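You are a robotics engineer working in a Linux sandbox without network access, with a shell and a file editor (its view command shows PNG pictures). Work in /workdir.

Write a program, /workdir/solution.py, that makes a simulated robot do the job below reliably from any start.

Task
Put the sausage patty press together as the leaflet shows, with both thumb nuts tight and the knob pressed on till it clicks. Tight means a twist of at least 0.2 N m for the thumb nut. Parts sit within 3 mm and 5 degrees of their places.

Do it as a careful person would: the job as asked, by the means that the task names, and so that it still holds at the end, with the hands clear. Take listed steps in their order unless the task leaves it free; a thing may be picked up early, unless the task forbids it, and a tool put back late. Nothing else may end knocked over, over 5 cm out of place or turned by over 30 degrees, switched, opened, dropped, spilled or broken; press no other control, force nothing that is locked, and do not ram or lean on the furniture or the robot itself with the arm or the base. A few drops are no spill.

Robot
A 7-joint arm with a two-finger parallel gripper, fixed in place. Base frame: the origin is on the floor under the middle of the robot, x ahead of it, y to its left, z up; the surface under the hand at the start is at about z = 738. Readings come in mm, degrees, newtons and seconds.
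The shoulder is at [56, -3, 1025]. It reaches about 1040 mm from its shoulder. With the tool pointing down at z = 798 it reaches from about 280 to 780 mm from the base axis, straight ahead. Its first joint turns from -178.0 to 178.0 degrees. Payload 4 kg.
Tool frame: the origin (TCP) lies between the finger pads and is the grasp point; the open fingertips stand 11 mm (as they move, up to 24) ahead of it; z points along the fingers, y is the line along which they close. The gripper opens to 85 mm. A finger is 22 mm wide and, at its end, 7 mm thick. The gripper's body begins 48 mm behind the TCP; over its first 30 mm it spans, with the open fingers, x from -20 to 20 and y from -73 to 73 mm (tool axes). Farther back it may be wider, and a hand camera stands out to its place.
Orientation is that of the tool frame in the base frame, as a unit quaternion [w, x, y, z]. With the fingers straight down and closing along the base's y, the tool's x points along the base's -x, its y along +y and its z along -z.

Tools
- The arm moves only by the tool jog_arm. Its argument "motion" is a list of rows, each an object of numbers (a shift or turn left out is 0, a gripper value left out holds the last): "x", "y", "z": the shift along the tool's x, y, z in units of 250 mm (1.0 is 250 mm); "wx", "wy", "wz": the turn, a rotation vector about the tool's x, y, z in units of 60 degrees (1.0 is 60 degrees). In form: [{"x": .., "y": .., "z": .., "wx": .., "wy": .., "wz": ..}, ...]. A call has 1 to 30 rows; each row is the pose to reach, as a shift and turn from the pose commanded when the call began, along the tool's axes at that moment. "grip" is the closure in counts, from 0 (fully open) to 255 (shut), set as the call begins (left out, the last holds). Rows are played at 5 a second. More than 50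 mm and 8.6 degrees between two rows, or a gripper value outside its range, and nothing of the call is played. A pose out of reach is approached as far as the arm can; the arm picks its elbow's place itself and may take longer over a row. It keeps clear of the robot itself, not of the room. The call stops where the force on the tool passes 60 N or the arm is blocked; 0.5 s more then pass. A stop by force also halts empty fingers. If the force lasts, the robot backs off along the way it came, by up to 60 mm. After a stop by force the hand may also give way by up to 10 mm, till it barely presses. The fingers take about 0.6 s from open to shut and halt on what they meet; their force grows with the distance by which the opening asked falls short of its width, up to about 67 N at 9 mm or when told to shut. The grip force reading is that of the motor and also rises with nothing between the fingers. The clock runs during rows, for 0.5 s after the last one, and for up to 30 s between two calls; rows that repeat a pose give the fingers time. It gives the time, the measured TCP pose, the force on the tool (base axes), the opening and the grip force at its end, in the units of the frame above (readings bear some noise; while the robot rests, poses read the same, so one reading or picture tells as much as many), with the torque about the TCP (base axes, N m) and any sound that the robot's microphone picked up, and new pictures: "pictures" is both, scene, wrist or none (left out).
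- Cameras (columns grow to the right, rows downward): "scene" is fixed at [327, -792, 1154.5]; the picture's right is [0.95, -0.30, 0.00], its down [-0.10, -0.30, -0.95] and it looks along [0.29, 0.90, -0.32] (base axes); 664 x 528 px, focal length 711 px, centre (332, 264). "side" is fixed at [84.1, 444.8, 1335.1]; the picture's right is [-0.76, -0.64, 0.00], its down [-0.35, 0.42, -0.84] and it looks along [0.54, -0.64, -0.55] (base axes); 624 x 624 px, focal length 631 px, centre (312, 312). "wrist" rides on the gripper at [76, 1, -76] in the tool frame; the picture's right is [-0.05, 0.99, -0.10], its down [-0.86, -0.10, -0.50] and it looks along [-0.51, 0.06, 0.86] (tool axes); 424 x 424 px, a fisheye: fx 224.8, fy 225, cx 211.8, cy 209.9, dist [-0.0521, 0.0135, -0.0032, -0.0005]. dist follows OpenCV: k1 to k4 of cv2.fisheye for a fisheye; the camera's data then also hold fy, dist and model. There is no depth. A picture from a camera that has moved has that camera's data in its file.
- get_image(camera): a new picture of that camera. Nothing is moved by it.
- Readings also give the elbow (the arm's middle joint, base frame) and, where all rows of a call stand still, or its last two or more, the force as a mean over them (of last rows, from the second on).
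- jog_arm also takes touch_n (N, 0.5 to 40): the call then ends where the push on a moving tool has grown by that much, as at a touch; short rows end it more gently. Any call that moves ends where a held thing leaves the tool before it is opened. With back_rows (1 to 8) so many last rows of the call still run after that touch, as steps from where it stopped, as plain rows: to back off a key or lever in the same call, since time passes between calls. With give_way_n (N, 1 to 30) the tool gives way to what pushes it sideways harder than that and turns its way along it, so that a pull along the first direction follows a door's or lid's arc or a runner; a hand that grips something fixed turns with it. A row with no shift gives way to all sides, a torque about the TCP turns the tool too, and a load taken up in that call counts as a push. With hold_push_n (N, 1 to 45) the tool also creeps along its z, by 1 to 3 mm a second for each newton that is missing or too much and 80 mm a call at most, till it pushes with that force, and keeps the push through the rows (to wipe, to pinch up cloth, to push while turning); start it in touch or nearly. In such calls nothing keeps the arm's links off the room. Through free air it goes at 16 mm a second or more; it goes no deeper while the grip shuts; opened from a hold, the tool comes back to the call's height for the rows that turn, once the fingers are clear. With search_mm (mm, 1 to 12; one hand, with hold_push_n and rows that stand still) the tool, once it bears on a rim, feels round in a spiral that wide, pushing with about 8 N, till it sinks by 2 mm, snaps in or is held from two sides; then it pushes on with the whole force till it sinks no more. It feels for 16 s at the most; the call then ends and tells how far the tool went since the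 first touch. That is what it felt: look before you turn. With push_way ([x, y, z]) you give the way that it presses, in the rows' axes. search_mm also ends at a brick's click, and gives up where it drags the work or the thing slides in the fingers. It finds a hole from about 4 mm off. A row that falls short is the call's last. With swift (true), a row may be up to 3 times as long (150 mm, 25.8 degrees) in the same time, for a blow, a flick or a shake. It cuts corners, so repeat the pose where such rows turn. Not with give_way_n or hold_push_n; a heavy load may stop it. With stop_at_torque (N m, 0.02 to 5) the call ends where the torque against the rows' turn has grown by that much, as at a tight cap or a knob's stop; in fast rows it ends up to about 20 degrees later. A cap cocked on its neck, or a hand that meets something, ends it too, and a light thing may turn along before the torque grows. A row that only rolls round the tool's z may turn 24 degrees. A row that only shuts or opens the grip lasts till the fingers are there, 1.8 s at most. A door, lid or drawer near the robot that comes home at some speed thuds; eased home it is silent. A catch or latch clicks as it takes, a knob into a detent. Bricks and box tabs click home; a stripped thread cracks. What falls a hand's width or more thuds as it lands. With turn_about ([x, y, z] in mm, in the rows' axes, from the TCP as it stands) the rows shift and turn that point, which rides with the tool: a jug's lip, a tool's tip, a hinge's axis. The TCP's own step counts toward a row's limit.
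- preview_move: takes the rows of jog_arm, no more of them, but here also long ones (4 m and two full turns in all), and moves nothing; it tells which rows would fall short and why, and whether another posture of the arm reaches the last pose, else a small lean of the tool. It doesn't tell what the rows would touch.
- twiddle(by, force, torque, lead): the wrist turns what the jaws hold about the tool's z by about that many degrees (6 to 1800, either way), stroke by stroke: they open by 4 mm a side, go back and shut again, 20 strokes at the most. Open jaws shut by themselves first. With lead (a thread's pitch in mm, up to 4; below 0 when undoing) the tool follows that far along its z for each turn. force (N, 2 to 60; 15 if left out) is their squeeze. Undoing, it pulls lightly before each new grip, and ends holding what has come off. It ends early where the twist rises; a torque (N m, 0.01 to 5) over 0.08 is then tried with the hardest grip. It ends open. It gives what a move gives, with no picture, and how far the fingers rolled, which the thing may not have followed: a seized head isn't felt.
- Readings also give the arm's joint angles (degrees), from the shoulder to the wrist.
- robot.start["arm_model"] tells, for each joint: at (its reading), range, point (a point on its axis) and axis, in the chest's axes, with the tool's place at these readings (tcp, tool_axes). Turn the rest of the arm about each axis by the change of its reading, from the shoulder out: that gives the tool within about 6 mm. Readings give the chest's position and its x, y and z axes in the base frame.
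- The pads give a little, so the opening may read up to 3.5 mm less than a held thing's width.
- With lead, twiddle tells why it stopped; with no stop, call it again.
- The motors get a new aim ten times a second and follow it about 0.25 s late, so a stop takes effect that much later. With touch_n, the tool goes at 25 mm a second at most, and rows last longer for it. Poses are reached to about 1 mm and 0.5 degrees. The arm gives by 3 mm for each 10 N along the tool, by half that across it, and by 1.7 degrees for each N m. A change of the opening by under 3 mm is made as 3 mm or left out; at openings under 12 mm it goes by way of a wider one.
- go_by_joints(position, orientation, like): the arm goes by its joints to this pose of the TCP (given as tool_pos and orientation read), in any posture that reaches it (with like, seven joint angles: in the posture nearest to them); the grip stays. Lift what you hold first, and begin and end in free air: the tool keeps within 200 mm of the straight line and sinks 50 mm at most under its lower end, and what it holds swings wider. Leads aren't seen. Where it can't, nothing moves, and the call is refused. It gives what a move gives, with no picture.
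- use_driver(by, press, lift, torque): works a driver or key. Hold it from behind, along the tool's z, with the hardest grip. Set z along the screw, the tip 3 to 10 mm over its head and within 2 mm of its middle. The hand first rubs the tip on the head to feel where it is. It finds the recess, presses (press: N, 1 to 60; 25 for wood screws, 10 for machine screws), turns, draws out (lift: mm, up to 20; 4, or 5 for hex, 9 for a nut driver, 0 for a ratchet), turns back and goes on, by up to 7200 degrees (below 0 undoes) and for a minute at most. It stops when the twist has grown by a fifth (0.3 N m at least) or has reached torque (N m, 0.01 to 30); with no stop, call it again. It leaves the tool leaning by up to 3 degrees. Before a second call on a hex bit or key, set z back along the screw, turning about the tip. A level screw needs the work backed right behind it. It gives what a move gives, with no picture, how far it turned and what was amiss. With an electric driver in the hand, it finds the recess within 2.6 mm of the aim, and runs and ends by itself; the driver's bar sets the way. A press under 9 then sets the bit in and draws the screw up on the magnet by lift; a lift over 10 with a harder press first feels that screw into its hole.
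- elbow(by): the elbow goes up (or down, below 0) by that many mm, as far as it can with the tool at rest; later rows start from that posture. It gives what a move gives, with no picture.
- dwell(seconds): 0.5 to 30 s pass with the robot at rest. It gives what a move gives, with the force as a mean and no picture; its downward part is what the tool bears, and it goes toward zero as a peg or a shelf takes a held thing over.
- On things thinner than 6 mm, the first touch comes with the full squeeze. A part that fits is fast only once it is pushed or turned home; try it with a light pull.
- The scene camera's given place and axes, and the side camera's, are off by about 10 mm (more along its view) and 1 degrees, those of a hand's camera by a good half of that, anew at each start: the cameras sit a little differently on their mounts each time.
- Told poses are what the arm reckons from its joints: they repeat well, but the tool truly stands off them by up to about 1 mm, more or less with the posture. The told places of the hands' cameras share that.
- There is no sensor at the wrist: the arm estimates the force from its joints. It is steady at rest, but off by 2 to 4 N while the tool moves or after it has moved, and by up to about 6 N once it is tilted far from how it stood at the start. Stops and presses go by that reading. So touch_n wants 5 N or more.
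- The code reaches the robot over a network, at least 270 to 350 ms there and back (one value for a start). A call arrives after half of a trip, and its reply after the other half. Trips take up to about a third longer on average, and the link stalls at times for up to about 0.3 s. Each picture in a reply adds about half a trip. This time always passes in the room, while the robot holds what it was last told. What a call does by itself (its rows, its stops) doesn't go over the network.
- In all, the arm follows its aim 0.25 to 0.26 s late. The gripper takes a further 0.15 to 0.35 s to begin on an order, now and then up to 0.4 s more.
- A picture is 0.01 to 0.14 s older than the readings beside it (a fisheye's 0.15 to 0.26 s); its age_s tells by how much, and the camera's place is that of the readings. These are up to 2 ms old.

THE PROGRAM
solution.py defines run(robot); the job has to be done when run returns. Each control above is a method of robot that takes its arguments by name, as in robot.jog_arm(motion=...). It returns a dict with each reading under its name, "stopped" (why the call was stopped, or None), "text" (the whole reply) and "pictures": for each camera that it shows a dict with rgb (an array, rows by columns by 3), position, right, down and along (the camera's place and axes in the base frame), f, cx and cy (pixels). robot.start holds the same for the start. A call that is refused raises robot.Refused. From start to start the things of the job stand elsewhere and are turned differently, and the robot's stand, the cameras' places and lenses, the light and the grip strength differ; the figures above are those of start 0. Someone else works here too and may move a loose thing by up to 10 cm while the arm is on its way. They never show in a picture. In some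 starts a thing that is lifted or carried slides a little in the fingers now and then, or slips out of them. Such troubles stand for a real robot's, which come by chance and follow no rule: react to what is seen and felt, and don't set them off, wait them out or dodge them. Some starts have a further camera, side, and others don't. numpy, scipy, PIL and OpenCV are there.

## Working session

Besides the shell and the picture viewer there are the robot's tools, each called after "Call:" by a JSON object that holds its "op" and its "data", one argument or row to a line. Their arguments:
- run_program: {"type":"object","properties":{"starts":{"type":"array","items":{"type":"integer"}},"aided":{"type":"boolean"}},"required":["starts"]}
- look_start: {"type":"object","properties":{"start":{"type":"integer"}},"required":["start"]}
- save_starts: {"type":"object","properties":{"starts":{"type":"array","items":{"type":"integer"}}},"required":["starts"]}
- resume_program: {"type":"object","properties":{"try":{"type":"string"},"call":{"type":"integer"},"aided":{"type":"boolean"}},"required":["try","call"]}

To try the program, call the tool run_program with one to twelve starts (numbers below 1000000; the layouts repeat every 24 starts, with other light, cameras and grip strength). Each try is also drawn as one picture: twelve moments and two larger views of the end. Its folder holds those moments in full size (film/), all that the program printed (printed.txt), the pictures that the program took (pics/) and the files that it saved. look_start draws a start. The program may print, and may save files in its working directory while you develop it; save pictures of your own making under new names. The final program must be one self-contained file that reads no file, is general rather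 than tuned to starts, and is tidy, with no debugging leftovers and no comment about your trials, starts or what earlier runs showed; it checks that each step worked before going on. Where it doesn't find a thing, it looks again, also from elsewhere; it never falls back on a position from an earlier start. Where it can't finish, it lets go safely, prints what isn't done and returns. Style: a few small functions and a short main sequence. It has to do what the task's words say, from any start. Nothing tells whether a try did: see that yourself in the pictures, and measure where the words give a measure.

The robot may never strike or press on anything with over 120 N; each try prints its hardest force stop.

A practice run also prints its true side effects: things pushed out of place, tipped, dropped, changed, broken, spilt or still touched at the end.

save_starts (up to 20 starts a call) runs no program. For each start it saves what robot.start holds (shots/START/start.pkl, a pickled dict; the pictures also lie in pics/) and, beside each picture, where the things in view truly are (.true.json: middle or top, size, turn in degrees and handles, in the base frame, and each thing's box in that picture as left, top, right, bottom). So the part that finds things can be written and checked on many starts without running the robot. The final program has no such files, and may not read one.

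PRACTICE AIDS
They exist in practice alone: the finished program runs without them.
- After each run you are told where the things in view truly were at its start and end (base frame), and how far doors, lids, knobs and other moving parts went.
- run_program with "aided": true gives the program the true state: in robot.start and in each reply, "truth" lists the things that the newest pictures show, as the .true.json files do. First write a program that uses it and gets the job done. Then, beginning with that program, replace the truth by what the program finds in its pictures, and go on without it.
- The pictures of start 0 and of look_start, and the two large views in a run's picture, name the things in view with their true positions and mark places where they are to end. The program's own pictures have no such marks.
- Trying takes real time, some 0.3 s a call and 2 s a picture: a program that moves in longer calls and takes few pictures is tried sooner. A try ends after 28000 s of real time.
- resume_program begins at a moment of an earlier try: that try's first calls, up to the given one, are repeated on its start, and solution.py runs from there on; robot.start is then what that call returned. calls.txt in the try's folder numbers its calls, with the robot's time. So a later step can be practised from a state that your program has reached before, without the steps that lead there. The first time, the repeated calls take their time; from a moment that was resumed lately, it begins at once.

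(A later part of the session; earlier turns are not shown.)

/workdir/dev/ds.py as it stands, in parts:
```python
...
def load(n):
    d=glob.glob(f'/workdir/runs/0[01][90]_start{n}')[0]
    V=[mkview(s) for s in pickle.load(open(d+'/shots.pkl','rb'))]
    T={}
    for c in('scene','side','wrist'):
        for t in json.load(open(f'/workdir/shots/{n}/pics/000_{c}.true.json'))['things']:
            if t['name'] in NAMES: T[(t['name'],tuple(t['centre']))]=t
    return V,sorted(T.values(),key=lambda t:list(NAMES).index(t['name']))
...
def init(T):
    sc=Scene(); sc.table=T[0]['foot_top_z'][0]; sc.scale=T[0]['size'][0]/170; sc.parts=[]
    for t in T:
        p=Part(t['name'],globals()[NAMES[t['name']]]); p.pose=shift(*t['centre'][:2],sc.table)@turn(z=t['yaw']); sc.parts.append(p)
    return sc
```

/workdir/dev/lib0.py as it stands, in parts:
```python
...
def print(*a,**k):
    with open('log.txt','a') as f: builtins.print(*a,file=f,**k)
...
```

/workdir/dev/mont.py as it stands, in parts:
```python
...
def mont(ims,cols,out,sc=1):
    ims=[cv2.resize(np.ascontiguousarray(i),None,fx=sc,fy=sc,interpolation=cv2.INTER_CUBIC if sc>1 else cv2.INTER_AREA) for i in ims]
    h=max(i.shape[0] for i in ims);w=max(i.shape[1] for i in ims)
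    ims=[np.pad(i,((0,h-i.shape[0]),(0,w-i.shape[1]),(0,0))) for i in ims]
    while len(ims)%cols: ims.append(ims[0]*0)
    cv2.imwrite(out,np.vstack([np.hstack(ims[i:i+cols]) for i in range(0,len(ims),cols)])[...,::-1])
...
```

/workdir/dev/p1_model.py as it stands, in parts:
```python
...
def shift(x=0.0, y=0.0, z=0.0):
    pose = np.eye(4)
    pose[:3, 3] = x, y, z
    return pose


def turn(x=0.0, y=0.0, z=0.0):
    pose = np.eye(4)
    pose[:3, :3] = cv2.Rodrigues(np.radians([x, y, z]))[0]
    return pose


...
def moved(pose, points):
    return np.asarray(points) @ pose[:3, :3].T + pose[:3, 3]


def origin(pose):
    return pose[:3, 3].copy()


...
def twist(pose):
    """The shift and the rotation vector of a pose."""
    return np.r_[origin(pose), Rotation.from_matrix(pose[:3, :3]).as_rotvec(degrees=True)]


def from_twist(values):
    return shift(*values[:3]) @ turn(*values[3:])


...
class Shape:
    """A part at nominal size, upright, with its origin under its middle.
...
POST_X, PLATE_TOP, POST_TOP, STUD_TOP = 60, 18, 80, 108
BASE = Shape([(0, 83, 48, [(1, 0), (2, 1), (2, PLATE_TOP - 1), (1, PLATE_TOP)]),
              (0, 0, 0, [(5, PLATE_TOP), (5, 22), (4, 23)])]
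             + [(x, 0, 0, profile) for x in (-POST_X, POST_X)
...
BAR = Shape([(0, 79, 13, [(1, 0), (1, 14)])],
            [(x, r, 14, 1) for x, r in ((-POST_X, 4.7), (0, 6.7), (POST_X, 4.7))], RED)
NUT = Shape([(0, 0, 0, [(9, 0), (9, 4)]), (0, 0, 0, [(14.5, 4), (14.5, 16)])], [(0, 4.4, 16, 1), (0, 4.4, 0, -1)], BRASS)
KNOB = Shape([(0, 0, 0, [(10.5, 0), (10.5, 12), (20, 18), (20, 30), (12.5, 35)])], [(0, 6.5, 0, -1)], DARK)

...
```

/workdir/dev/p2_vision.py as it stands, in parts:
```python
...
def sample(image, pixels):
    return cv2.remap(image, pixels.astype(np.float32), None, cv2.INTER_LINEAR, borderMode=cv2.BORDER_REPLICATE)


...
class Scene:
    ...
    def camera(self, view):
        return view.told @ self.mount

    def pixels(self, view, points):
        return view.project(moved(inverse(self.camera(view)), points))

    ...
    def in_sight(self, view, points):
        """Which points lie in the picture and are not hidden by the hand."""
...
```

```bash
cd /workdir && cat dev/p2_vision.py && cat dev/ds.py && cat dev/t3.py && cat dev/lib0.py && cat dev/mont.py
```

```text
# ---------------------------------------------------------------- vision

class View:
    """A picture of the wrist camera, with the tool's pose and opening."""

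    def __init__(self, picture, tool, opening):
        self.tool, self.opening = tool, opening
        self.told = shift(*picture["position"])
        self.told[:3, :3] = np.c_[picture["right"], picture["down"], picture["along"]]
        self.focal = np.array([picture["f"], picture.get("fy", picture["f"])])
        self.centre = np.array([picture["cx"], picture["cy"]])
        self.dist = picture["dist"]
        self.rgb = picture["rgb"].astype(np.float32)

    def project(self, points):
        """Pixels of points given in the camera's frame."""
        radius = np.hypot(points[..., 0], points[..., 1]) + 1e-9
        angle = np.minimum(np.arctan2(radius, points[..., 2]), 1.4)
        bent = angle * np.polyval([*self.dist[::-1], 1], angle ** 2)
        return points[..., :2] * (bent / radius)[..., None] * self.focal + self.centre

    def in_frame(self, pixels):
        size = np.array(self.rgb.shape[1::-1])
        return (abs(pixels - size / 2) < size / 2 - 5).all(-1) & (norm(pixels - self.centre, axis=-1) < 0.52 * size[0])


def sample(image, pixels):
    return cv2.remap(image, pixels.astype(np.float32), None, cv2.INTER_LINEAR, borderMode=cv2.BORDER_REPLICATE)


def nearest_edges(view, pixels, normals, reach):
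    """Offset along each normal, in pixels, of the clearest edge within reach, and a weight for it."""
    steps = np.arange(-reach - 2, reach + 2.1, 0.25)
    line = pixels[:, None] + steps[:, None] * normals[:, None]
    along = normals[:, None, ::-1] * (1, -1)
    colour = np.sqrt(sum(sample(view.rgb, line + k * along) for k in (-1, 0, 1)) / 3 + 30)
    slope = 4 * norm(ndimage.gaussian_filter1d(colour, 2.2, axis=1, order=1), axis=2)
    before, here, after = slope[:, :-2], slope[:, 1:-1], slope[:, 2:]
    steps = steps[1:-1]
    merit = (here >= before) * (here > after) * (abs(steps) <= reach) * here * np.exp(-(steps / reach) ** 2)
    best = np.arange(len(pixels)), merit.argmax(1)
    fine = (after - before)[best] / np.maximum(2 * here - before - after, 1e-6)[best] / 8
    return steps[best[1]] + np.clip(fine, -0.2, 0.2), (merit[best] > 0) * np.clip(here[best] / 0.5 - 0.2, 0, 1)


class Scene:
    """What is known of the table, the parts and the camera's mount."""

    def __init__(self):
        self.table, self.scale, self.mount = 738.0, 0.96, np.eye(4)
        self.parts = []

    def camera(self, view):
        return view.told @ self.mount

    def pixels(self, view, points):
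        return view.project(moved(inverse(self.camera(view)), points))

    def distance(self, part, points):
        return self.scale * part.shape.distance(moved(inverse(part.pose), points) / self.scale)

    def in_sight(self, view, points):
        """Which points lie in the picture and are not hidden by the hand."""
        to_tool = inverse(view.tool)
        eye, local = moved(to_tool, origin(self.camera(view))), moved(to_tool, points)
        free = view.in_frame(self.pixels(view, points))
        for x in (20, 11, 4, -4, -11):
            share = (eye[0] - x) / np.maximum(eye[0] - local[..., :1], eye[0] - x)
            free &= hand_distance(eye + share * (local - eye), view.opening) > 2
        return free

    def outline(self, view, part, others=(), spacing=2):
        """The visible edge points of a part: in its own frame, as pixels, their outward normals, which bound it."""
        shape, eye = part.shape, origin(self.camera(view))
        rays = moved(inverse(part.pose), eye) / self.scale - shape.points
        left, right = (rays * shape.left).sum(1) > 0, (rays * shape.right).sum(1) > 0
        index = np.flatnonzero((left != right) | (shape.sharp & left))
        points = moved(part.pose, self.scale * shape.points[index])
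        rays = (eye - points) / norm(eye - points, axis=1)[:, None]
        path = points[:, None] + np.r_[1.5, 3:120:3][:, None] * rays[:, None]
        seen = self.in_sight(view, points) & (self.distance(part, path).min(1) > -0.25)
        for other in others:
            if other is not part and norm(origin(other.pose) - origin(part.pose)) < 200:
                seen &= self.distance(other, path).min(1) > 0
        index, points = index[seen], points[seen]
        pixels, bounding = self.pixels(view, points), (left != right)[index]
        keep = np.flatnonzero(bounding | (cKDTree(pixels[bounding]).query(pixels)[0] > 3))
        keep = keep[np.unique(pixels[keep] // spacing, axis=0, return_index=True)[1]]
        index, points, pixels = index[keep], points[keep], pixels[keep]
        along, out = (self.pixels(view, points + 0.1 * way[index] @ part.pose[:3, :3].T) - pixels
                      for way in (shape.tangents, shape.left + shape.right))
        normals = along[:, ::-1] * (1, -1) / (norm(along, axis=1)[:, None] + 1e-12)
        normals[(normals * out).sum(1) < 0] *= -1
        return shape.points[index], pixels, normals, bounding[keep]

    def match(self, view, part, reach):
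        """Pairs a part's outline with edges of the picture."""
        others = [other for other in self.parts if other.pose is not None]
        points, pixels, normals, _ = self.outline(view, part, others)
        offsets, weights = nearest_edges(view, pixels, normals, reach) if len(points) else np.zeros((2, 0))
        return points, pixels + offsets[:, None] * normals, normals, weights

    def misfit(self, view, part, points, edges, normals, _):
        return ((self.pixels(view, moved(part.pose, self.scale * points)) - edges) * normals).sum(1)

    def support(self, views, part):
        """The share of a part's visible outline that the pictures bear out."""
        found = [np.zeros(8)]
        for view in views:
            match = self.match(view, part, 2)
            found.append((abs(self.misfit(view, part, *match)) < 1) * np.minimum(3 * match[-1], 1))
        return np.concatenate(found).mean()

    def fit(self, views, parts, apply, spread, reaches):
        """Finds the values, of about the given spread, with which apply(values) lays the outlines on the edges."""
        values, unit = np.zeros(len(spread)), np.eye(len(spread))
        for reach in reaches:
            matches = [(view, part, *self.match(view, part, reach)) for view in views for part in parts]
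            trust = np.concatenate([match[-1] for match in matches])

            def errors(trial):
                apply(trial * spread)
                return np.concatenate([self.misfit(*match) for match in matches])

            error, step = errors(values), 0 * values
            slopes = np.array([(errors(values + 0.01 * axis) - error) / 0.01 for axis in unit])
            for _ in range(8):
                weighted = slopes * trust / (1 + ((error + step @ slopes) / (0.25 * reach)) ** 2)
                step = -np.linalg.solve(weighted @ slopes.T + unit, weighted @ error + values)
            values = values + step
            apply(values * spread)

    def calibrate(self, views, parts, reaches):
        """Fits the camera's mount, the table's height, the parts' size and their places on the table together."""
        mount, table, scale, poses = self.mount, self.table, self.scale, [part.pose for part in parts]

        def apply(values):
            self.mount, self.table, self.scale = mount @ from_twist(values[:6]), table + values[6], scale + values[7]
            for part, pose, (x, y, yaw) in zip(parts, poses, values[8:].reshape(-1, 3)):
                part.pose = shift(x, y, values[6]) @ pose @ turn(z=yaw)

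        self.fit(views, parts, apply, [4, 4, 4, 0.7, 0.7, 0.7, 10, 0.04] + [10, 10, 5] * len(parts), reaches)
import glob,pickle,json,sys,time
sys.path.insert(0,'/workdir/dev')
from mont import mont
for f in sorted(glob.glob('/workdir/dev/p[0-9]_*.py')): exec(compile(open(f).read(),f,'exec'))
np.set_printoptions(precision=2,suppress=True,linewidth=170)
NAMES={'press base':'BASE','grooved disc':'DISC','patty ring':'RING','plunger':'PLUNGER','cross bar':'BAR','thumb nut':'NUT','press knob':'KNOB'}
def mkview(s):
    T=shift(*s['p']); T[:3,:3]=s['R']; v=View(s,T,s['gap']); v.tag=s['tag']; v.truth=s['truth']; return v
def load(n):
    d=glob.glob(f'/workdir/runs/0[01][90]_start{n}')[0]
    V=[mkview(s) for s in pickle.load(open(d+'/shots.pkl','rb'))]
    T={}
    for c in('scene','side','wrist'):
        for t in json.load(open(f'/workdir/shots/{n}/pics/000_{c}.true.json'))['things']:
            if t['name'] in NAMES: T[(t['name'],tuple(t['centre']))]=t
    return V,sorted(T.values(),key=lambda t:list(NAMES).index(t['name']))
def draw(sc,v,parts,k=3,box=None):
    im=cv2.resize(v.rgb.astype(np.uint8),None,fx=k,fy=k,interpolation=cv2.INTER_CUBIC)
    for p in parts:
        _,px,n,b=sc.outline(v,p,[q for q in sc.parts if q.pose is not None],spacing=3)
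        for q,bb in zip(px,b): cv2.circle(im,tuple(np.round(((q+.5)*k-.5)*8).astype(int)),7,(0,255,0) if bb else (0,200,255),-1,cv2.LINE_AA,3)
    if box:
        c,w=box; c=np.clip(np.array(c),w//2,424-w//2).astype(int); im=im[(c[1]-w//2)*k:(c[1]+w//2)*k,(c[0]-w//2)*k:(c[0]+w//2)*k]
    return im
def init(T):
    sc=Scene(); sc.table=T[0]['foot_top_z'][0]; sc.scale=T[0]['size'][0]/170; sc.parts=[]
    for t in T:
        p=Part(t['name'],globals()[NAMES[t['name']]]); p.pose=shift(*t['centre'][:2],sc.table)@turn(z=t['yaw']); sc.parts.append(p)
    return sc
from ds import *
from collections import defaultdict
C=pickle.load(open('cal.pkl','rb')); G=defaultdict(list); R=[]
for n in range(24):
    if n in(4,5,11,12,15): continue
    V,T=load(n); sc=init(T); sc.mount,sc.table,sc.scale,P=C[n]
    for p,q in zip(sc.parts,P): p.pose=q
    sc.calibrate(V,sc.parts,(3,2,1.5)); C[n]=(sc.mount,sc.table,sc.scale,[p.pose for p in sc.parts])
    R.append((sc.table-np.mean([t['foot_top_z'][0] for t in T]),sc.scale-T[0]['size'][0]/170))
    for v in V:
        for p in sc.parts:
            if norm(origin(sc.camera(v))-origin(p.pose))>300: continue
            m=sc.match(v,p,2); P0=m[0]
            if not len(P0): continue
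            e=sc.misfit(v,p,*m)
            x0=np.where(abs(P0[:,0])>30,60*np.sign(P0[:,0]),0)*(p.shape in(BASE,BAR)); d=P0[:,:2]-np.c_[x0,0*x0]; r=norm(d,axis=1); u=np.c_[d/r[:,None],0*r]
            kind=np.array(['o']*len(r))
            if p.shape in(BASE,BAR):
                bx=r>10; ex=bx&(abs(P0[:,0])>p.shape.solids[0][1]+.01); ey=bx&~ex
                u[ex]=np.sign(P0[ex])*[1,0,0];u[ey]=np.sign(P0[ey])*[0,1,0]; r[ex]=abs(P0[ex,0]); r[ey]=abs(P0[ey,1])
            J=np.array([(sc.misfit(v,p,P0+.01*w,*m[1:])-e)/.01 for w in(u,np.array([0,0,1]),np.c_[np.sign(x0)*(r<10),0*r,0*r])]).T
            zs=np.array([z for s in p.shape.solids for z in s[3][:,1]])
            for i in range(len(e)):
                z=P0[i,2]; rim=abs(zs-z).min()<1e-6
                G[(p.name,round(r[i],1),round(z,1) if rim else -1)].append((*J[i],e[i],m[3][i]))
pickle.dump(C,open('cal.pkl','wb'))
print('table,scale',np.mean(R,0)*[1,100],np.std(R,0)*[1,100])
for k in sorted(G):
    A=np.array(G[k])
    if len(A)<400: continue
    J,e,w=A[:,:3],A[:,3],A[:,4]; x=np.zeros(3)
    for _ in range(20):
        W=w/(1+((e+J@x)/.5)**2); x=-np.linalg.solve(J.T*W@J+np.eye(3)*3,J.T*W@e)
    print(k[0],float(k[1]),float(k[2]),len(A),'dr,dz,dx',x,'w %.2f mad %.2f'%(w.mean(),np.median(abs(e+J@x))))
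import numpy as np, cv2, pickle, time
from scipy.spatial.transform import Rotation as Rot
np.set_printoptions(precision=2,suppress=True,linewidth=160)
def down(yaw,lean=0):
    """tool x at azimuth yaw; lean>0 tips fingers toward tool x"""
    return (Rot.from_euler('z',yaw,degrees=True)*Rot.from_euler('x',180,degrees=True)*Rot.from_euler('y',lean,degrees=True)).as_matrix()
class Arm:
    def __init__(s,robot):
        s.robot=robot; s.take(robot.start); s.shots=[]
    def take(s,r):
        s.r=r
        if 'tool_pos' in r:
            s.p=np.array(r['tool_pos'],float); s.R=Rot.from_quat(r['orientation'],scalar_first=True).as_matrix()
        return r
    def rows(s,p,R,step=45,turn=8):
        d=s.R.T@(np.array(p,float)-s.p); w=Rot.from_matrix(s.R.T@R).as_rotvec(degrees=True)
        n=int(max(1,np.ceil(np.linalg.norm(d)/step),np.ceil(np.linalg.norm(w)/turn)))
        return [dict(zip(('x','y','z','wx','wy','wz'),map(float,np.r_[d/250,w/60]*(i+1)/n))) for i in range(n)]
    def move(s,p=None,R=None,step=45,turn=8,rest=0,**k):
        p=s.p if p is None else p; R=s.R if R is None else R
        for _ in range(5):
            rows=s.rows(p,R,step,turn); rows+=rows[-1:]*rest
            r=s.take(s.robot.jog_arm(motion=rows[:30],**k))
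            if len(rows)<=30 or r['stopped']: break
        return r
    def say(s,t=''):
        r=s.r; print(t,'t',r['clock'],'p',r['tool_pos'],'F',r['ft_force'],'T',r['wrist_torque'],'gap',r['finger_gap'],r['grasp_force'],'stop',str(r['stopped']).split(';')[0][:90],{k:v for k,v in r.items() if not k.startswith('stopped') and k not in('clock','tool_pos','orientation','ft_force','wrist_torque','finger_gap','grasp_force','stopped','text','pictures','truth','joint angles','elbow','chest position','chest axes','arm_model',"joints allow a turn about the tool's z of")})
    def snap(s,tag='',cam='wrist'):
        r=s.robot.get_image(camera=cam); pic=dict(r['pictures'][cam]); pic.update(tag=tag,p=s.p.copy(),R=s.R.copy(),truth=r.get('truth'),gap=s.r['finger_gap'],joints=s.r['joint angles'])
        s.shots.append(pic); return pic
    def save(s): pickle.dump(s.shots,open('shots.pkl','wb'))
import builtins
def print(*a,**k):
    with open('log.txt','a') as f: builtins.print(*a,file=f,**k)
def tip(g): return 11-43.1+np.sqrt(57.15**2-(g/2-5)**2)-0.7*(85-g)/85
def cnt(g): return int(np.clip(round((85-g)*3),0,255))
def grip(a,g):
    return a.take(a.robot.jog_arm(motion=[{}],grip=cnt(g)))
def truth(pic,n): return [(t['centre'],t['yaw'],t['tilt'],t['foot_top_z']) for t in pic['truth'] if t['name']==n]
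import sys,pickle,cv2,numpy as np
def mont(ims,cols,out,sc=1):
    ims=[cv2.resize(np.ascontiguousarray(i),None,fx=sc,fy=sc,interpolation=cv2.INTER_CUBIC if sc>1 else cv2.INTER_AREA) for i in ims]
    h=max(i.shape[0] for i in ims);w=max(i.shape[1] for i in ims)
    ims=[np.pad(i,((0,h-i.shape[0]),(0,w-i.shape[1]),(0,0))) for i in ims]
    while len(ims)%cols: ims.append(ims[0]*0)
    cv2.imwrite(out,np.vstack([np.hstack(ims[i:i+cols]) for i in range(0,len(ims),cols)])[...,::-1])
if __name__=='__main__':
    S=pickle.load(open(sys.argv[1]+'/shots.pkl','rb'))
    idx=eval(sys.argv[2]) if len(sys.argv)>2 else range(len(S))
    ims=[]
    for i in idx:
        im=S[i]['rgb'].copy(); cv2.putText(im,f"{i} {S[i]['tag']}",(2,12),0,.4,(0,255,0),1); ims.append(im)
    mont(ims,int(sys.argv[3]) if len(sys.argv)>3 else 4,'dev/a.png',float(sys.argv[4]) if len(sys.argv)>4 else 1)
```

View /workdir/start0/pics/000_scene.png

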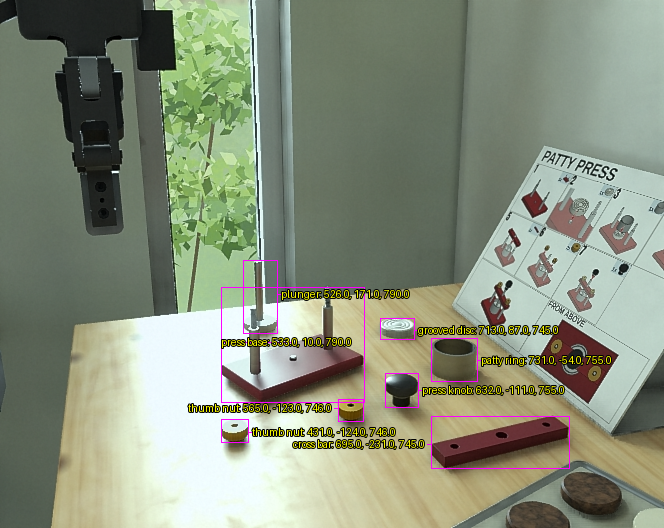

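```bash
cd /workdir && python3 dev/mont.py runs/009_start7 "range(12)" 4 1.0 && cat solution.py | head -80
```

```text
import numpy as np, cv2, pickle, time
from scipy.spatial.transform import Rotation as Rot
np.set_printoptions(precision=2,suppress=True,linewidth=160)
def down(yaw,lean=0):
    """tool x at azimuth yaw; lean>0 tips fingers toward tool x"""
    return (Rot.from_euler('z',yaw,degrees=True)*Rot.from_euler('x',180,degrees=True)*Rot.from_euler('y',lean,degrees=True)).as_matrix()
class Arm:
    def __init__(s,robot):
        s.robot=robot; s.take(robot.start); s.shots=[]
    def take(s,r):
        s.r=r
        if 'tool_pos' in r:
            s.p=np.array(r['tool_pos'],float); s.R=Rot.from_quat(r['orientation'],scalar_first=True).as_matrix()
        return r
    def rows(s,p,R,step=45,turn=8):
        d=s.R.T@(np.array(p,float)-s.p); w=Rot.from_matrix(s.R.T@R).as_rotvec(degrees=True)
        n=int(max(1,np.ceil(np.linalg.norm(d)/step),np.ceil(np.linalg.norm(w)/turn)))
        return [dict(zip(('x','y','z','wx','wy','wz'),map(float,np.r_[d/250,w/60]*(i+1)/n))) for i in range(n)]
    def move(s,p=None,R=None,step=45,turn=8,rest=0,**k):
        p=s.p if p is None else p; R=s.R if R is None else R
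        for _ in range(5):
            rows=s.rows(p,R,step,turn); rows+=rows[-1:]*rest
            r=s.take(s.robot.jog_arm(motion=rows[:30],**k))
            if len(rows)<=30 or r['stopped']: break
        return r
    def say(s,t=''):
        r=s.r; print(t,'t',r['clock'],'p',r['tool_pos'],'F',r['ft_force'],'T',r['wrist_torque'],'gap',r['finger_gap'],r['grasp_force'],'stop',str(r['stopped']).split(';')[0][:90],{k:v for k,v in r.items() if not k.startswith('stopped') and k not in('clock','tool_pos','orientation','ft_force','wrist_torque','finger_gap','grasp_force','stopped','text','pictures','truth','joint angles','elbow','chest position','chest axes','arm_model',"joints allow a turn about the tool's z of")})
    def snap(s,tag='',cam='wrist'):
        r=s.robot.get_image(camera=cam); pic=dict(r['pictures'][cam]); pic.update(tag=tag,p=s.p.copy(),R=s.R.copy(),truth=r.get('truth'),gap=s.r['finger_gap'],joints=s.r['joint angles'])
        s.shots.append(pic); return pic
    def save(s): pickle.dump(s.shots,open('shots.pkl','wb'))
import builtins
def print(*a,**k):
    with open('log.txt','a') as f: builtins.print(*a,file=f,**k)
def tip(g): return 11-43.1+np.sqrt(57.15**2-(g/2-5)**2)-0.7*(85-g)/85
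def cnt(g): return int(np.clip(round((85-g)*3),0,255))
def grip(a,g):
    return a.take(a.robot.jog_arm(motion=[{}],grip=cnt(g)))
def truth(pic,n): return [(t['centre'],t['yaw'],t['tilt'],t['foot_top_z']) for t in pic['truth'] if t['name']==n]
def run(robot):
    a=Arm(robot)
    q=Rot.from_matrix(down(0,10)).as_quat(scalar_first=True)
    a.take(robot.go_by_joints(position=[490,80,1040],orientation=q.tolist(),like=[10,20,0,90,0,60,-10]))
    T={}
    for t in robot.start['truth']: T.setdefault(t['name'],t)
    B=T['press base']; s=B['size'][0]/170; z0=B['foot_top_z'][0]
    cam=robot.start['pictures']['scene']; al=cam['along']; h=np.array([al[0],al[1],0]); h/=np.linalg.norm(h); yaw=np.degrees(np.arctan2(h[1],h[0]))
    for n,w,zt in(('thumb nut',30,6),('press knob',40,16),('grooved disc',52,3),('patty ring',60,18),('plunger',11,40),('cross bar',28,3)):
        c=T[n]['centre']; z=z0+zt+tip(w*s); y0=yaw if n!='cross bar' else T[n]['yaw']
        a.move([c[0],c[1],z0+150],down(y0),grip=cnt(w+20)); a.move([c[0],c[1],z],down(y0),rest=2); grip(a,0); a.say(n)
        a.move([c[0]-10,c[1],z+150]); 
        p=cam['position']+230*h+[0,0,5]
        a.move([420,-200,1000],down(yaw))
        a.move(p,down(yaw),rest=2); a.say(n); a.snap(n,'scene')
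        a.move(p,down(yaw,-35),rest=2); a.say(n); a.snap(n,'scene')
        a.move([420,-200,1000],down(yaw))
        a.move([c[0]-10,c[1],z+150],down(y0)); a.move([c[0],c[1],z+1],down(y0)); grip(a,w+20); a.move([c[0]-10,c[1],z0+160])
    a.save()
```

View /workdir/dev/a.png

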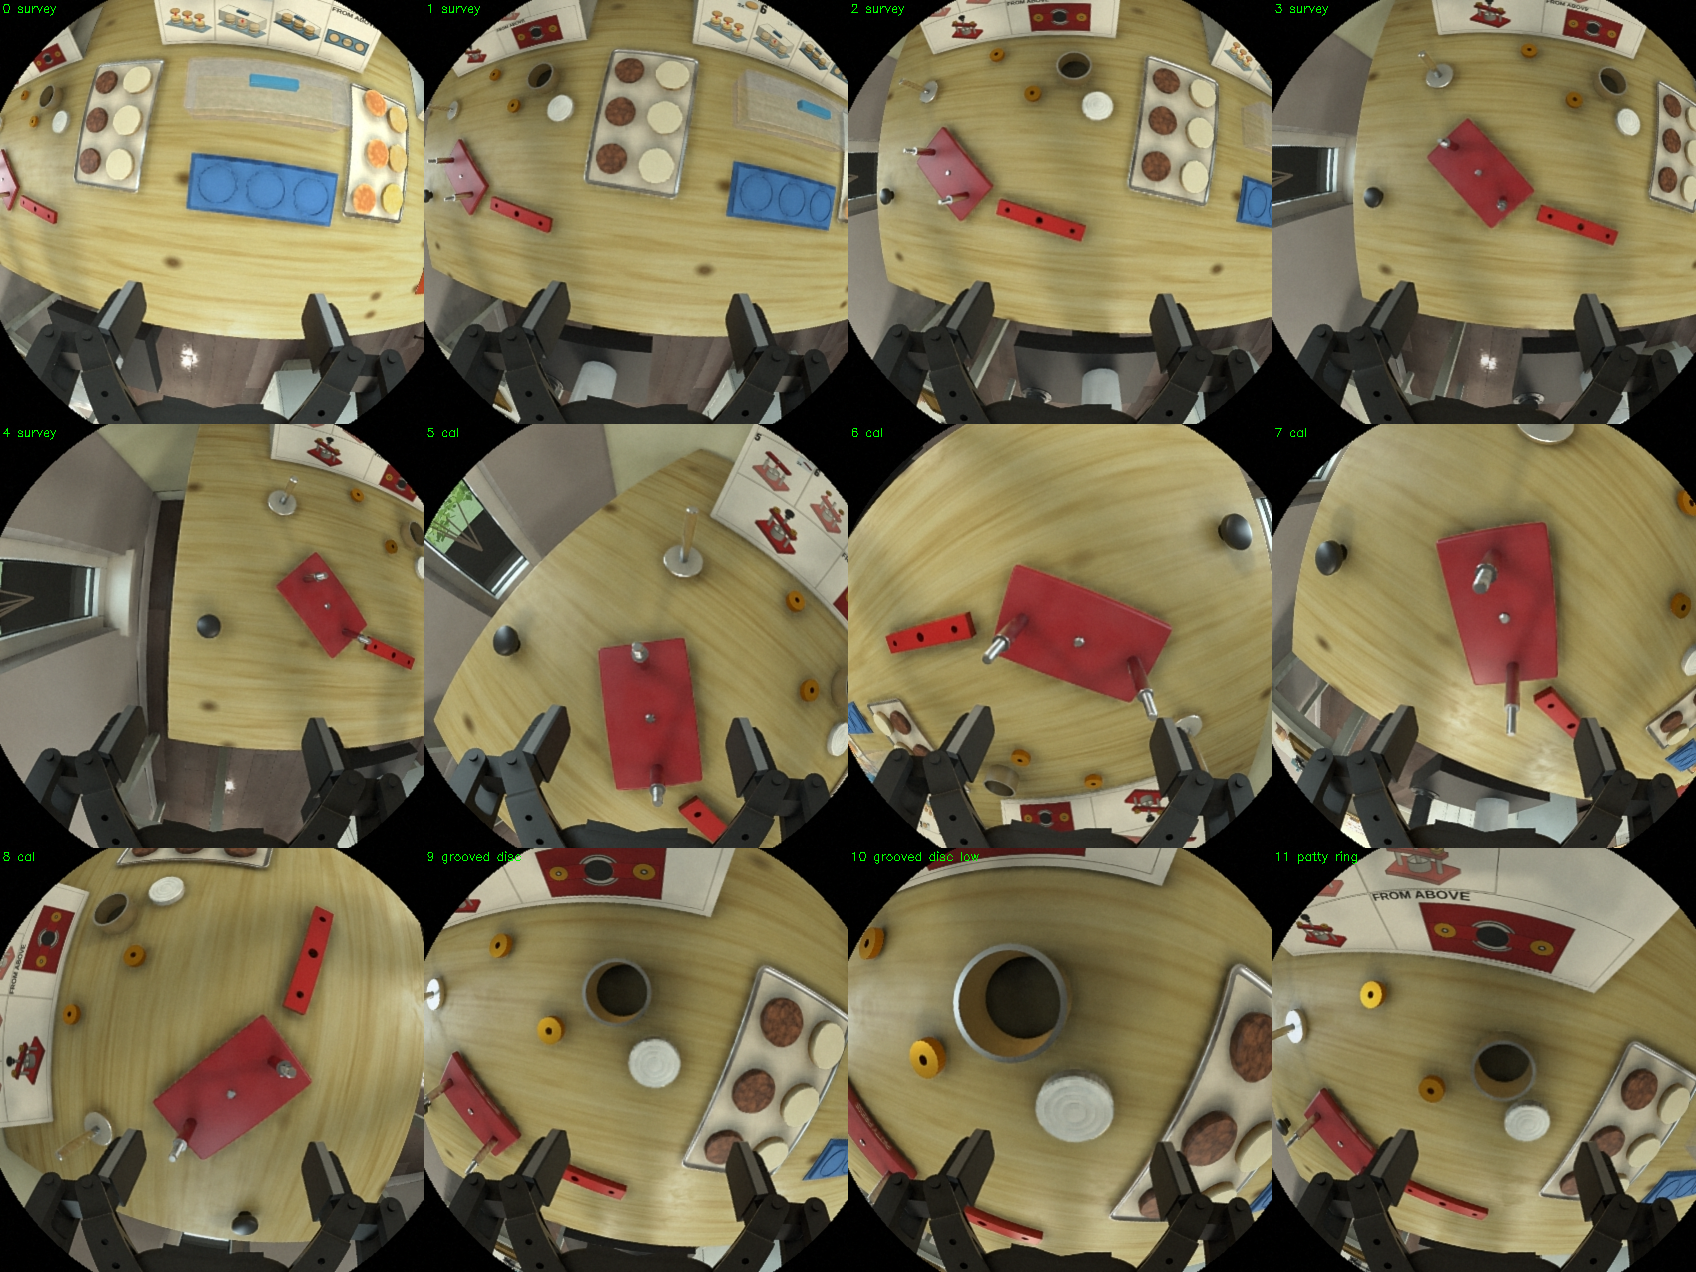

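```bash
cd /workdir/dev && python3 - <<'E'
import re
s=open('p2_vision.py').read()
s=s.replace("""    colour = np.sqrt(sum(sample(view.rgb, line + k * along) for k in (-1, 0, 1)) / 3 + 30)
    slope = 4 * norm(ndimage.gaussian_filter1d(colour, 2.2, axis=1, order=1), axis=2)
""","""    colour = sum(sample(view.rgb, line + k * along) for k in (-1, 0, 1)) / 3
    colour /= np.sqrt(colour.mean(1, keepdims=True) + 30)
    slope = 2 * norm(ndimage.gaussian_filter1d(colour, 2.2, axis=1, order=1), axis=2)
""")
open('p2_vision.py','w').write(s)
E
cp cal.pkl cal0.pkl; time python3 t3.py
```

```text
table,scale [ 1.31 -1.23] [1.41 0.38]
cross bar 4.7 14.0 2955 dr,dz,dx [-0.39  0.17  0.62] w 0.99 mad 0.25
cross bar 6.7 14.0 2203 dr,dz,dx [-0.31  0.2  -0.  ] w 1.00 mad 0.24
cross bar 14.0 0.0 6372 dr,dz,dx [-0.03 -0.08 -0.  ] w 0.94 mad 0.20
cross bar 14.0 14.0 10720 dr,dz,dx [ 0.02 -0.05 -0.  ] w 0.95 mad 0.18
cross bar 80.0 0.0 683 dr,dz,dx [ 0.4  -0.19 -0.  ] w 0.99 mad 0.31
cross bar 80.0 14.0 1681 dr,dz,dx [ 0.6  -0.06 -0.  ] w 0.95 mad 0.28
grooved disc 26.0 -1.0 448 dr,dz,dx [ 0.23 -0.   -0.  ] w 0.98 mad 0.33
grooved disc 26.0 0.0 3033 dr,dz,dx [-0.13 -0.73 -0.  ] w 0.86 mad 0.48
grooved disc 26.0 12.3 5229 dr,dz,dx [ 0.31 -0.3  -0.  ] w 0.96 mad 0.26
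patty ring 27.0 36.0 6039 dr,dz,dx [-0.11  0.39 -0.  ] w 0.98 mad 0.21
patty ring 30.0 -1.0 1946 dr,dz,dx [ 0.13  0.   -0.  ] w 0.80 mad 0.41
patty ring 30.0 0.0 4116 dr,dz,dx [ 0.33 -0.16 -0.  ] w 0.69 mad 0.33
patty ring 30.0 36.0 7958 dr,dz,dx [ 0.3   0.23 -0.  ] w 0.91 mad 0.24
plunger 6.0 -1.0 3099 dr,dz,dx [-0.1 -0.  -0. ] w 0.90 mad 0.31
plunger 6.0 12.0 726 dr,dz,dx [-0.1  0.3 -0. ] w 0.93 mad 0.29
plunger 6.0 106.5 615 dr,dz,dx [-0.1  1.1 -0. ] w 0.94 mad 0.43
plunger 26.0 0.7 2769 dr,dz,dx [-0.3  -0.26 -0.  ] w 0.82 mad 0.64
plunger 26.0 11.3 3733 dr,dz,dx [ 0.18 -0.25 -0.  ] w 0.94 mad 0.35
press base 3.0 108.0 934 dr,dz,dx [0.15 0.21 0.45] w 0.90 mad 0.71
press base 4.0 -1.0 2278 dr,dz,dx [-0.09 -0.    0.46] w 0.93 mad 0.52
press base 4.0 80.0 1530 dr,dz,dx [-0.2   0.54  0.45] w 0.89 mad 0.64
press base 4.0 106.0 996 dr,dz,dx [ 0.08 -0.34  0.43] w 0.92 mad 0.52
press base 5.0 18.0 1013 dr,dz,dx [-0.38  1.15 -0.  ] w 0.96 mad 0.55
press base 5.0 22.0 1058 dr,dz,dx [-0.4  -0.99 -0.  ] w 0.97 mad 0.51
press base 7.0 -1.0 6391 dr,dz,dx [-0.15  0.    0.58] w 0.88 mad 0.40
press base 7.0 18.0 2566 dr,dz,dx [-0.17 -0.51  0.72] w 0.84 mad 0.34
press base 7.0 80.0 2405 dr,dz,dx [ 0.04 -0.01  0.3 ] w 0.95 mad 0.46
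press base 49.0 18.0 514 dr,dz,dx [-0.21 -0.66 -0.  ] w 0.94 mad 0.44
press base 50.0 1.0 5010 dr,dz,dx [-0.26  1.49 -0.  ] w 0.91 mad 0.51
press base 50.0 17.0 10261 dr,dz,dx [ 0.08 -1.84 -0.  ] w 0.96 mad 0.28
press base 84.0 18.0 450 dr,dz,dx [-0.27 -0.85 -0.  ] w 0.91 mad 0.22
press base 85.0 1.0 1717 dr,dz,dx [-0.14  0.69 -0.  ] w 0.93 mad 0.36
press base 85.0 17.0 6239 dr,dz,dx [ 0.22 -1.35 -0.  ] w 0.98 mad 0.28
press knob 10.5 0.0 684 dr,dz,dx [ 0.23 -0.14 -0.  ] w 1.00 mad 0.18
press knob 20.0 -1.0 581 dr,dz,dx [-0.16 -0.   -0.  ] w 1.00 mad 0.27
press knob 20.0 18.0 2818 dr,dz,dx [-0.73  0.42 -0.  ] w 0.96 mad 0.30
press knob 20.0 30.0 3282 dr,dz,dx [-0.31 -0.07 -0.  ] w 1.00 mad 0.23
thumb nut 4.4 16.0 3106 dr,dz,dx [-0.44  0.11 -0.  ] w 1.00 mad 0.21
thumb nut 14.5 -1.0 1016 dr,dz,dx [ 0.31 -0.   -0.  ] w 0.96 mad 0.24
thumb nut 14.5 4.0 4460 dr,dz,dx [ 0.14  0.58 -0.  ] w 0.93 mad 0.23
thumb nut 14.5 16.0 7426 dr,dz,dx [ 0.34 -0.02 -0.  ] w 0.90 mad 0.20
real	0m51.812s
user	0m58.023s
sys	0m0.184s
```

```bash
cd /workdir/dev && python3 - <<'E'
from ds import *
S=pickle.load(open('/workdir/runs/006_start0/shots.pkl','rb'))
print([(i,s['tag']) for i,s in enumerate(S)])
V,T=load(3)
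C=pickle.load(open('cal0.pkl','rb'))
ims=[]
for n in (0,3,7):
    V,T=load(n); sc=init(T); sc.mount,sc.table,sc.scale,P=C[n]
    for p,q in zip(sc.parts,P): p.pose=q
    cs=moved(sc.parts[0].pose,sc.scale*np.array([[85,50,9],[-85,50,9],[85,-50,9],[-85,-50,9]]))
    L=sorted([(norm(origin(sc.camera(v))-c),i,j) for i,v in enumerate(V) for j,c in enumerate(cs) if sc.in_sight(v,c[None])[0]])[:3]
    for d,i,j in L:
        px=np.clip(sc.pixels(V[i],cs[j]),35,389).astype(int)
        ims.append(V[i].rgb[px[1]-35:px[1]+35,px[0]-35:px[0]+35].astype(np.uint8))
mont(ims,3,'a.png',5)
E
```

```text
[(0, 'grip'), (1, 'up'), (2, 'over'), (3, 'put'), (4, 'grip'), (5, 'up'), (6, 'over'), (7, 'put'), (8, 'grip'), (9, 'up'), (10, 'over'), (11, 'put'), (12, 'grip'), (13, 'up'), (14, 'over'), (15, 'put'), (16, 's'), (17, 's')]
```

View /workdir/dev/a.png

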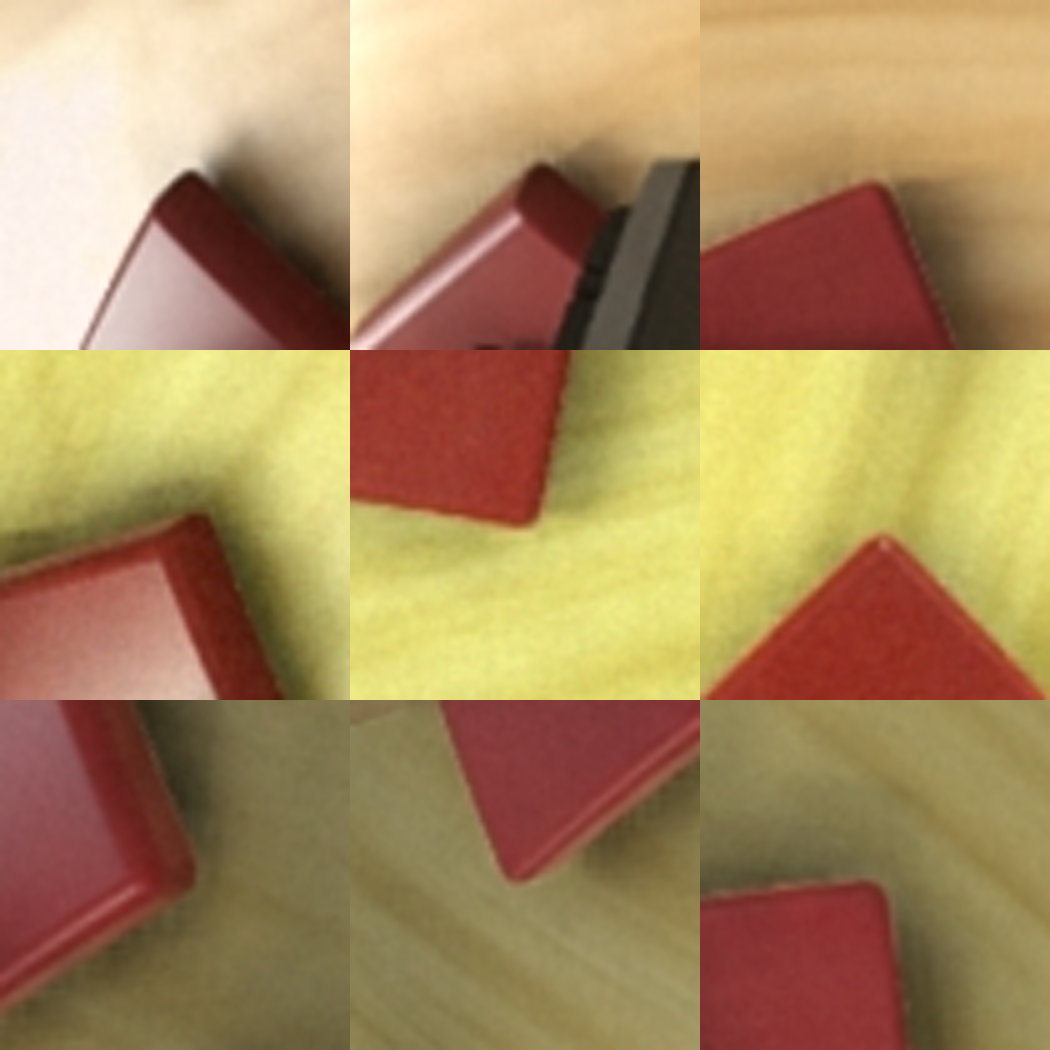

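```bash
cd /workdir/dev && python3 - <<'E'
s=open('p1_model.py').read()
s=s.replace("""BASE = Shape([(0, 83, 48, [(1, 0), (2, 1), (2, PLATE_TOP - 1), (1, PLATE_TOP)]),
              (0, 0, 0, [(5, PLATE_TOP), (5, 22), (4, 23)])]""","""BASE = Shape([(0, 81, 46, [(1, 0), (2.9, 1.1), (4, 3), (4, 15), (2.9, 16.9), (1, PLATE_TOP)]),
              (0, 0, 0, [(4.7, PLATE_TOP), (4.7, 21.5), (3.7, 22.5)])]""")
s=s.replace("((-POST_X, 4.7), (0, 6.7), (POST_X, 4.7))","((-POST_X, 4.3), (0, 6.3), (POST_X, 4.3))").replace("(0, 4.4, 16, 1), (0, 4.4, 0, -1)","(0, 4, 16, 1), (0, 4.4, 0, -1)").replace("(20, 18), (20, 30)","(19.5, 18.5), (19.5, 30)")
open('p1_model.py','w').write(s)
E
python3 t3.py >/dev/null; python3 t3.py
```

```text
table,scale [ 1.27 -0.78] [1.17 0.28]
cross bar 4.3 14.0 2739 dr,dz,dx [-0.    0.1   0.39] w 1.00 mad 0.24
cross bar 6.3 14.0 2074 dr,dz,dx [ 0.05  0.12 -0.  ] w 1.00 mad 0.23
cross bar 14.0 0.0 6383 dr,dz,dx [-0.1 -0.1 -0. ] w 0.94 mad 0.21
cross bar 14.0 14.0 10759 dr,dz,dx [-0.04 -0.11 -0.  ] w 0.95 mad 0.18
cross bar 80.0 0.0 682 dr,dz,dx [ 0.17 -0.08 -0.  ] w 0.99 mad 0.26
cross bar 80.0 14.0 1677 dr,dz,dx [ 0.32 -0.2  -0.  ] w 0.97 mad 0.24
grooved disc 26.0 -1.0 445 dr,dz,dx [ 0.17 -0.   -0.  ] w 0.98 mad 0.31
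grooved disc 26.0 0.0 3049 dr,dz,dx [-0.16 -0.6  -0.  ] w 0.84 mad 0.46
grooved disc 26.0 12.3 5247 dr,dz,dx [ 0.23 -0.38 -0.  ] w 0.96 mad 0.25
patty ring 27.0 36.0 6133 dr,dz,dx [-0.22  0.27 -0.  ] w 0.98 mad 0.19
patty ring 30.0 -1.0 1945 dr,dz,dx [ 0.02  0.   -0.  ] w 0.79 mad 0.42
patty ring 30.0 0.0 4121 dr,dz,dx [ 0.2  -0.19 -0.  ] w 0.69 mad 0.33
patty ring 30.0 36.0 8001 dr,dz,dx [ 0.18  0.12 -0.  ] w 0.90 mad 0.23
plunger 6.0 -1.0 3122 dr,dz,dx [-0.11 -0.   -0.  ] w 0.90 mad 0.31
plunger 6.0 12.0 723 dr,dz,dx [-0.1   0.29 -0.  ] w 0.93 mad 0.29
plunger 6.0 106.5 613 dr,dz,dx [-0.15  0.78 -0.  ] w 0.95 mad 0.41
plunger 26.0 0.7 2787 dr,dz,dx [-0.36 -0.23 -0.  ] w 0.81 mad 0.64
plunger 26.0 11.3 3722 dr,dz,dx [ 0.09 -0.31 -0.  ] w 0.94 mad 0.36
press base 3.0 108.0 925 dr,dz,dx [ 0.12 -0.1   0.3 ] w 0.93 mad 0.60
press base 4.0 -1.0 2307 dr,dz,dx [-0.09 -0.    0.33] w 0.94 mad 0.46
press base 4.0 80.0 1526 dr,dz,dx [-0.07  0.62  0.33] w 0.89 mad 0.50
press base 4.0 106.0 972 dr,dz,dx [ 0.05 -0.58  0.26] w 0.93 mad 0.44
press base 4.7 18.0 981 dr,dz,dx [-0.    1.49 -0.  ] w 0.98 mad 0.49
press base 4.7 21.5 968 dr,dz,dx [-0.24 -0.68 -0.  ] w 0.98 mad 0.50
press base 7.0 -1.0 6439 dr,dz,dx [-0.17  0.    0.4 ] w 0.89 mad 0.38
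press base 7.0 18.0 2597 dr,dz,dx [-0.17 -0.61  0.47] w 0.85 mad 0.30
press base 7.0 80.0 2417 dr,dz,dx [ 0.07 -0.48  0.13] w 0.95 mad 0.44
press base 48.9 1.1 1181 dr,dz,dx [-0.33  0.69 -0.  ] w 0.85 mad 0.59
press base 48.9 16.9 1994 dr,dz,dx [-0.15 -0.33 -0.  ] w 0.97 mad 0.33
press base 50.0 3.0 3996 dr,dz,dx [-0.34  0.91 -0.  ] w 0.96 mad 0.49
press base 50.0 15.0 8594 dr,dz,dx [-0.05 -0.42 -0.  ] w 0.98 mad 0.19
press base 83.9 16.9 1785 dr,dz,dx [ 0.27 -0.57 -0.  ] w 0.98 mad 0.22
press base 85.0 3.0 1408 dr,dz,dx [-0.25 -0.23 -0.  ] w 0.95 mad 0.36
press base 85.0 15.0 4608 dr,dz,dx [ 0.02 -0.04 -0.  ] w 0.99 mad 0.23
press knob 10.5 0.0 762 dr,dz,dx [ 0.28 -0.07 -0.  ] w 1.00 mad 0.18
press knob 19.5 -1.0 568 dr,dz,dx [ 0.26 -0.   -0.  ] w 1.00 mad 0.21
press knob 19.5 18.5 2752 dr,dz,dx [-0.24 -0.06 -0.  ] w 0.98 mad 0.24
press knob 19.5 30.0 3224 dr,dz,dx [ 0.07 -0.3  -0.  ] w 1.00 mad 0.20
thumb nut 4.0 16.0 2851 dr,dz,dx [-0.06  0.05 -0.  ] w 1.00 mad 0.20
thumb nut 14.5 -1.0 1049 dr,dz,dx [ 0.26  0.   -0.  ] w 0.96 mad 0.24
thumb nut 14.5 4.0 4424 dr,dz,dx [ 0.08  0.58 -0.  ] w 0.93 mad 0.22
thumb nut 14.5 16.0 7469 dr,dz,dx [ 0.28 -0.08 -0.  ] w 0.90 mad 0.19
```

```bash
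cd /workdir/dev && cat > t4.py <<'E'
from ds import *
C=pickle.load(open('cal.pkl','rb')); R=[]
for n in range(24):
    if n in(4,5,11,12,15): continue
    V,T=load(n); sc=init(T); sc.mount,sc.table,sc.scale,P=C[n]
    for p,q in zip(sc.parts,P): p.pose=q
    self=sc; parts=sc.parts; f0=V[0].focal.copy(); c0=V[0].centre.copy(); d0=list(V[0].dist); out={}
    mount, table, scale, poses = self.mount, self.table, self.scale, [part.pose for part in parts]
    def apply(values):
        for v in V: v.focal=f0*(1+values[0]/100); v.centre=c0+values[1:3]; v.dist=[d0[0]+values[3]/100]+d0[1:]
        out['v']=values[:4]; values=values[4:]
        self.mount, self.table, self.scale = mount @ from_twist(values[:6]), table + values[6], scale + values[7]
        for part, pose, (x, y, yaw) in zip(parts, poses, values[8:].reshape(-1, 3)):
            part.pose = shift(x, y, values[6]) @ pose @ turn(z=yaw)
    sc.fit(V,parts,apply,[1,2,2,1,4, 4, 4, 0.7, 0.7, 0.7, 10, 0.04] + [10, 10, 5] * len(parts),(3,2,1.5,1.5))
    z=np.mean([t['foot_top_z'][0] for t in T])
    R.append((*out['v'],table-z,sc.table-z,100*(sc.scale-T[0]['size'][0]/170))); print(n,np.array(R[-1]),twist(sc.mount))
print(np.mean(R,0),np.std(R,0))
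E
python3 t4.py
```

```text
0 [-0.19 -0.18 -0.29 -0.02  2.06  2.08 -0.43] [  6.42  -5.35 -12.64  -0.43   0.06  -0.19]
1 [-0.12  1.96 -0.19 -0.29  2.37  2.12 -1.24] [-1.71  0.05 -5.07  0.52  0.41 -0.08]
2 [ 0.02  0.36 -0.52 -0.14 -1.17 -1.23 -0.2 ] [ 5.4   5.39  8.24  0.14  0.35 -0.33]
3 [ 0.13  1.78 -0.56 -0.21  4.21  4.1  -1.12] [ 8.27  5.97 -4.27  0.46  0.38  0.17]
6 [ 0.08  0.39  0.22 -0.2   0.61  0.55 -0.43] [-0.52  7.08  7.85 -0.35  0.41  0.1 ]
7 [-0.15  0.1  -0.08  0.01  1.53  1.54 -0.92] [ 1.17 -2.46 -1.58  0.11 -0.16 -0.35]
8 [ 0.12  0.23 -0.27 -0.18 -0.49 -0.46 -1.27] [ 3.75  3.29 -2.33 -0.63 -0.52 -0.08]
9 [-0.22  0.71 -0.14  0.04  2.5   2.57 -0.8 ] [-5.46 -3.78 11.51 -0.04  0.33 -0.57]
10 [-0.18  1.54  0.41 -0.02  0.96  1.06 -1.25] [ 1.87  2.08  0.96 -0.19  0.55 -0.91]
13 [-0.07  0.12 -0.27 -0.09  1.69  1.77 -0.59] [ 4.87  4.5   2.5  -0.07  0.32  0.69]
14 [ 0.1   0.3  -0.27 -0.1   0.18  0.15 -0.7 ] [ 0.95  0.4  -0.94  0.46  0.38 -0.06]
16 [ 0.04  0.47 -0.6  -0.13  1.53  1.67 -0.8 ] [-0.54 -3.92 -0.06 -0.04  0.08 -0.43]
17 [-0.11  0.38 -0.25 -0.06  1.76  1.83 -0.65] [ 4.8  -1.97  1.35 -0.05  0.1  -0.09]
18 [ 0.2   1.73  0.64 -0.2   0.97  0.93 -0.88] [-1.45 -1.02 -8.26 -0.02  0.11  0.23]
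19 [ 0.17  0.99  0.03 -0.24  2.13  2.02 -0.75] [ 1.56  3.61  7.51 -0.25  0.06 -0.18]
20 [-0.1  -0.28 -0.17  0.06  0.71  0.76 -0.7 ] [ 2.22  3.92 -1.1  -0.31  0.15  0.05]
21 [ 0.01  0.07 -0.04 -0.07  1.8   1.76 -0.83] [ 4.59  7.66 -3.06 -0.28 -0.16  0.21]
22 [-0.08  0.2   0.19 -0.    0.38  0.4  -0.79] [-0.87  7.5  12.03 -0.01 -0.02  0.12]
23 [ 0.05  0.18 -0.21 -0.22  0.47  0.45 -0.9 ] [ 3.14  1.    2.71 -0.55 -0.08  0.21]
[-0.02  0.58 -0.12 -0.11  1.27  1.27 -0.8 ] [0.13 0.66 0.31 0.1  1.17 1.16 0.28]
```

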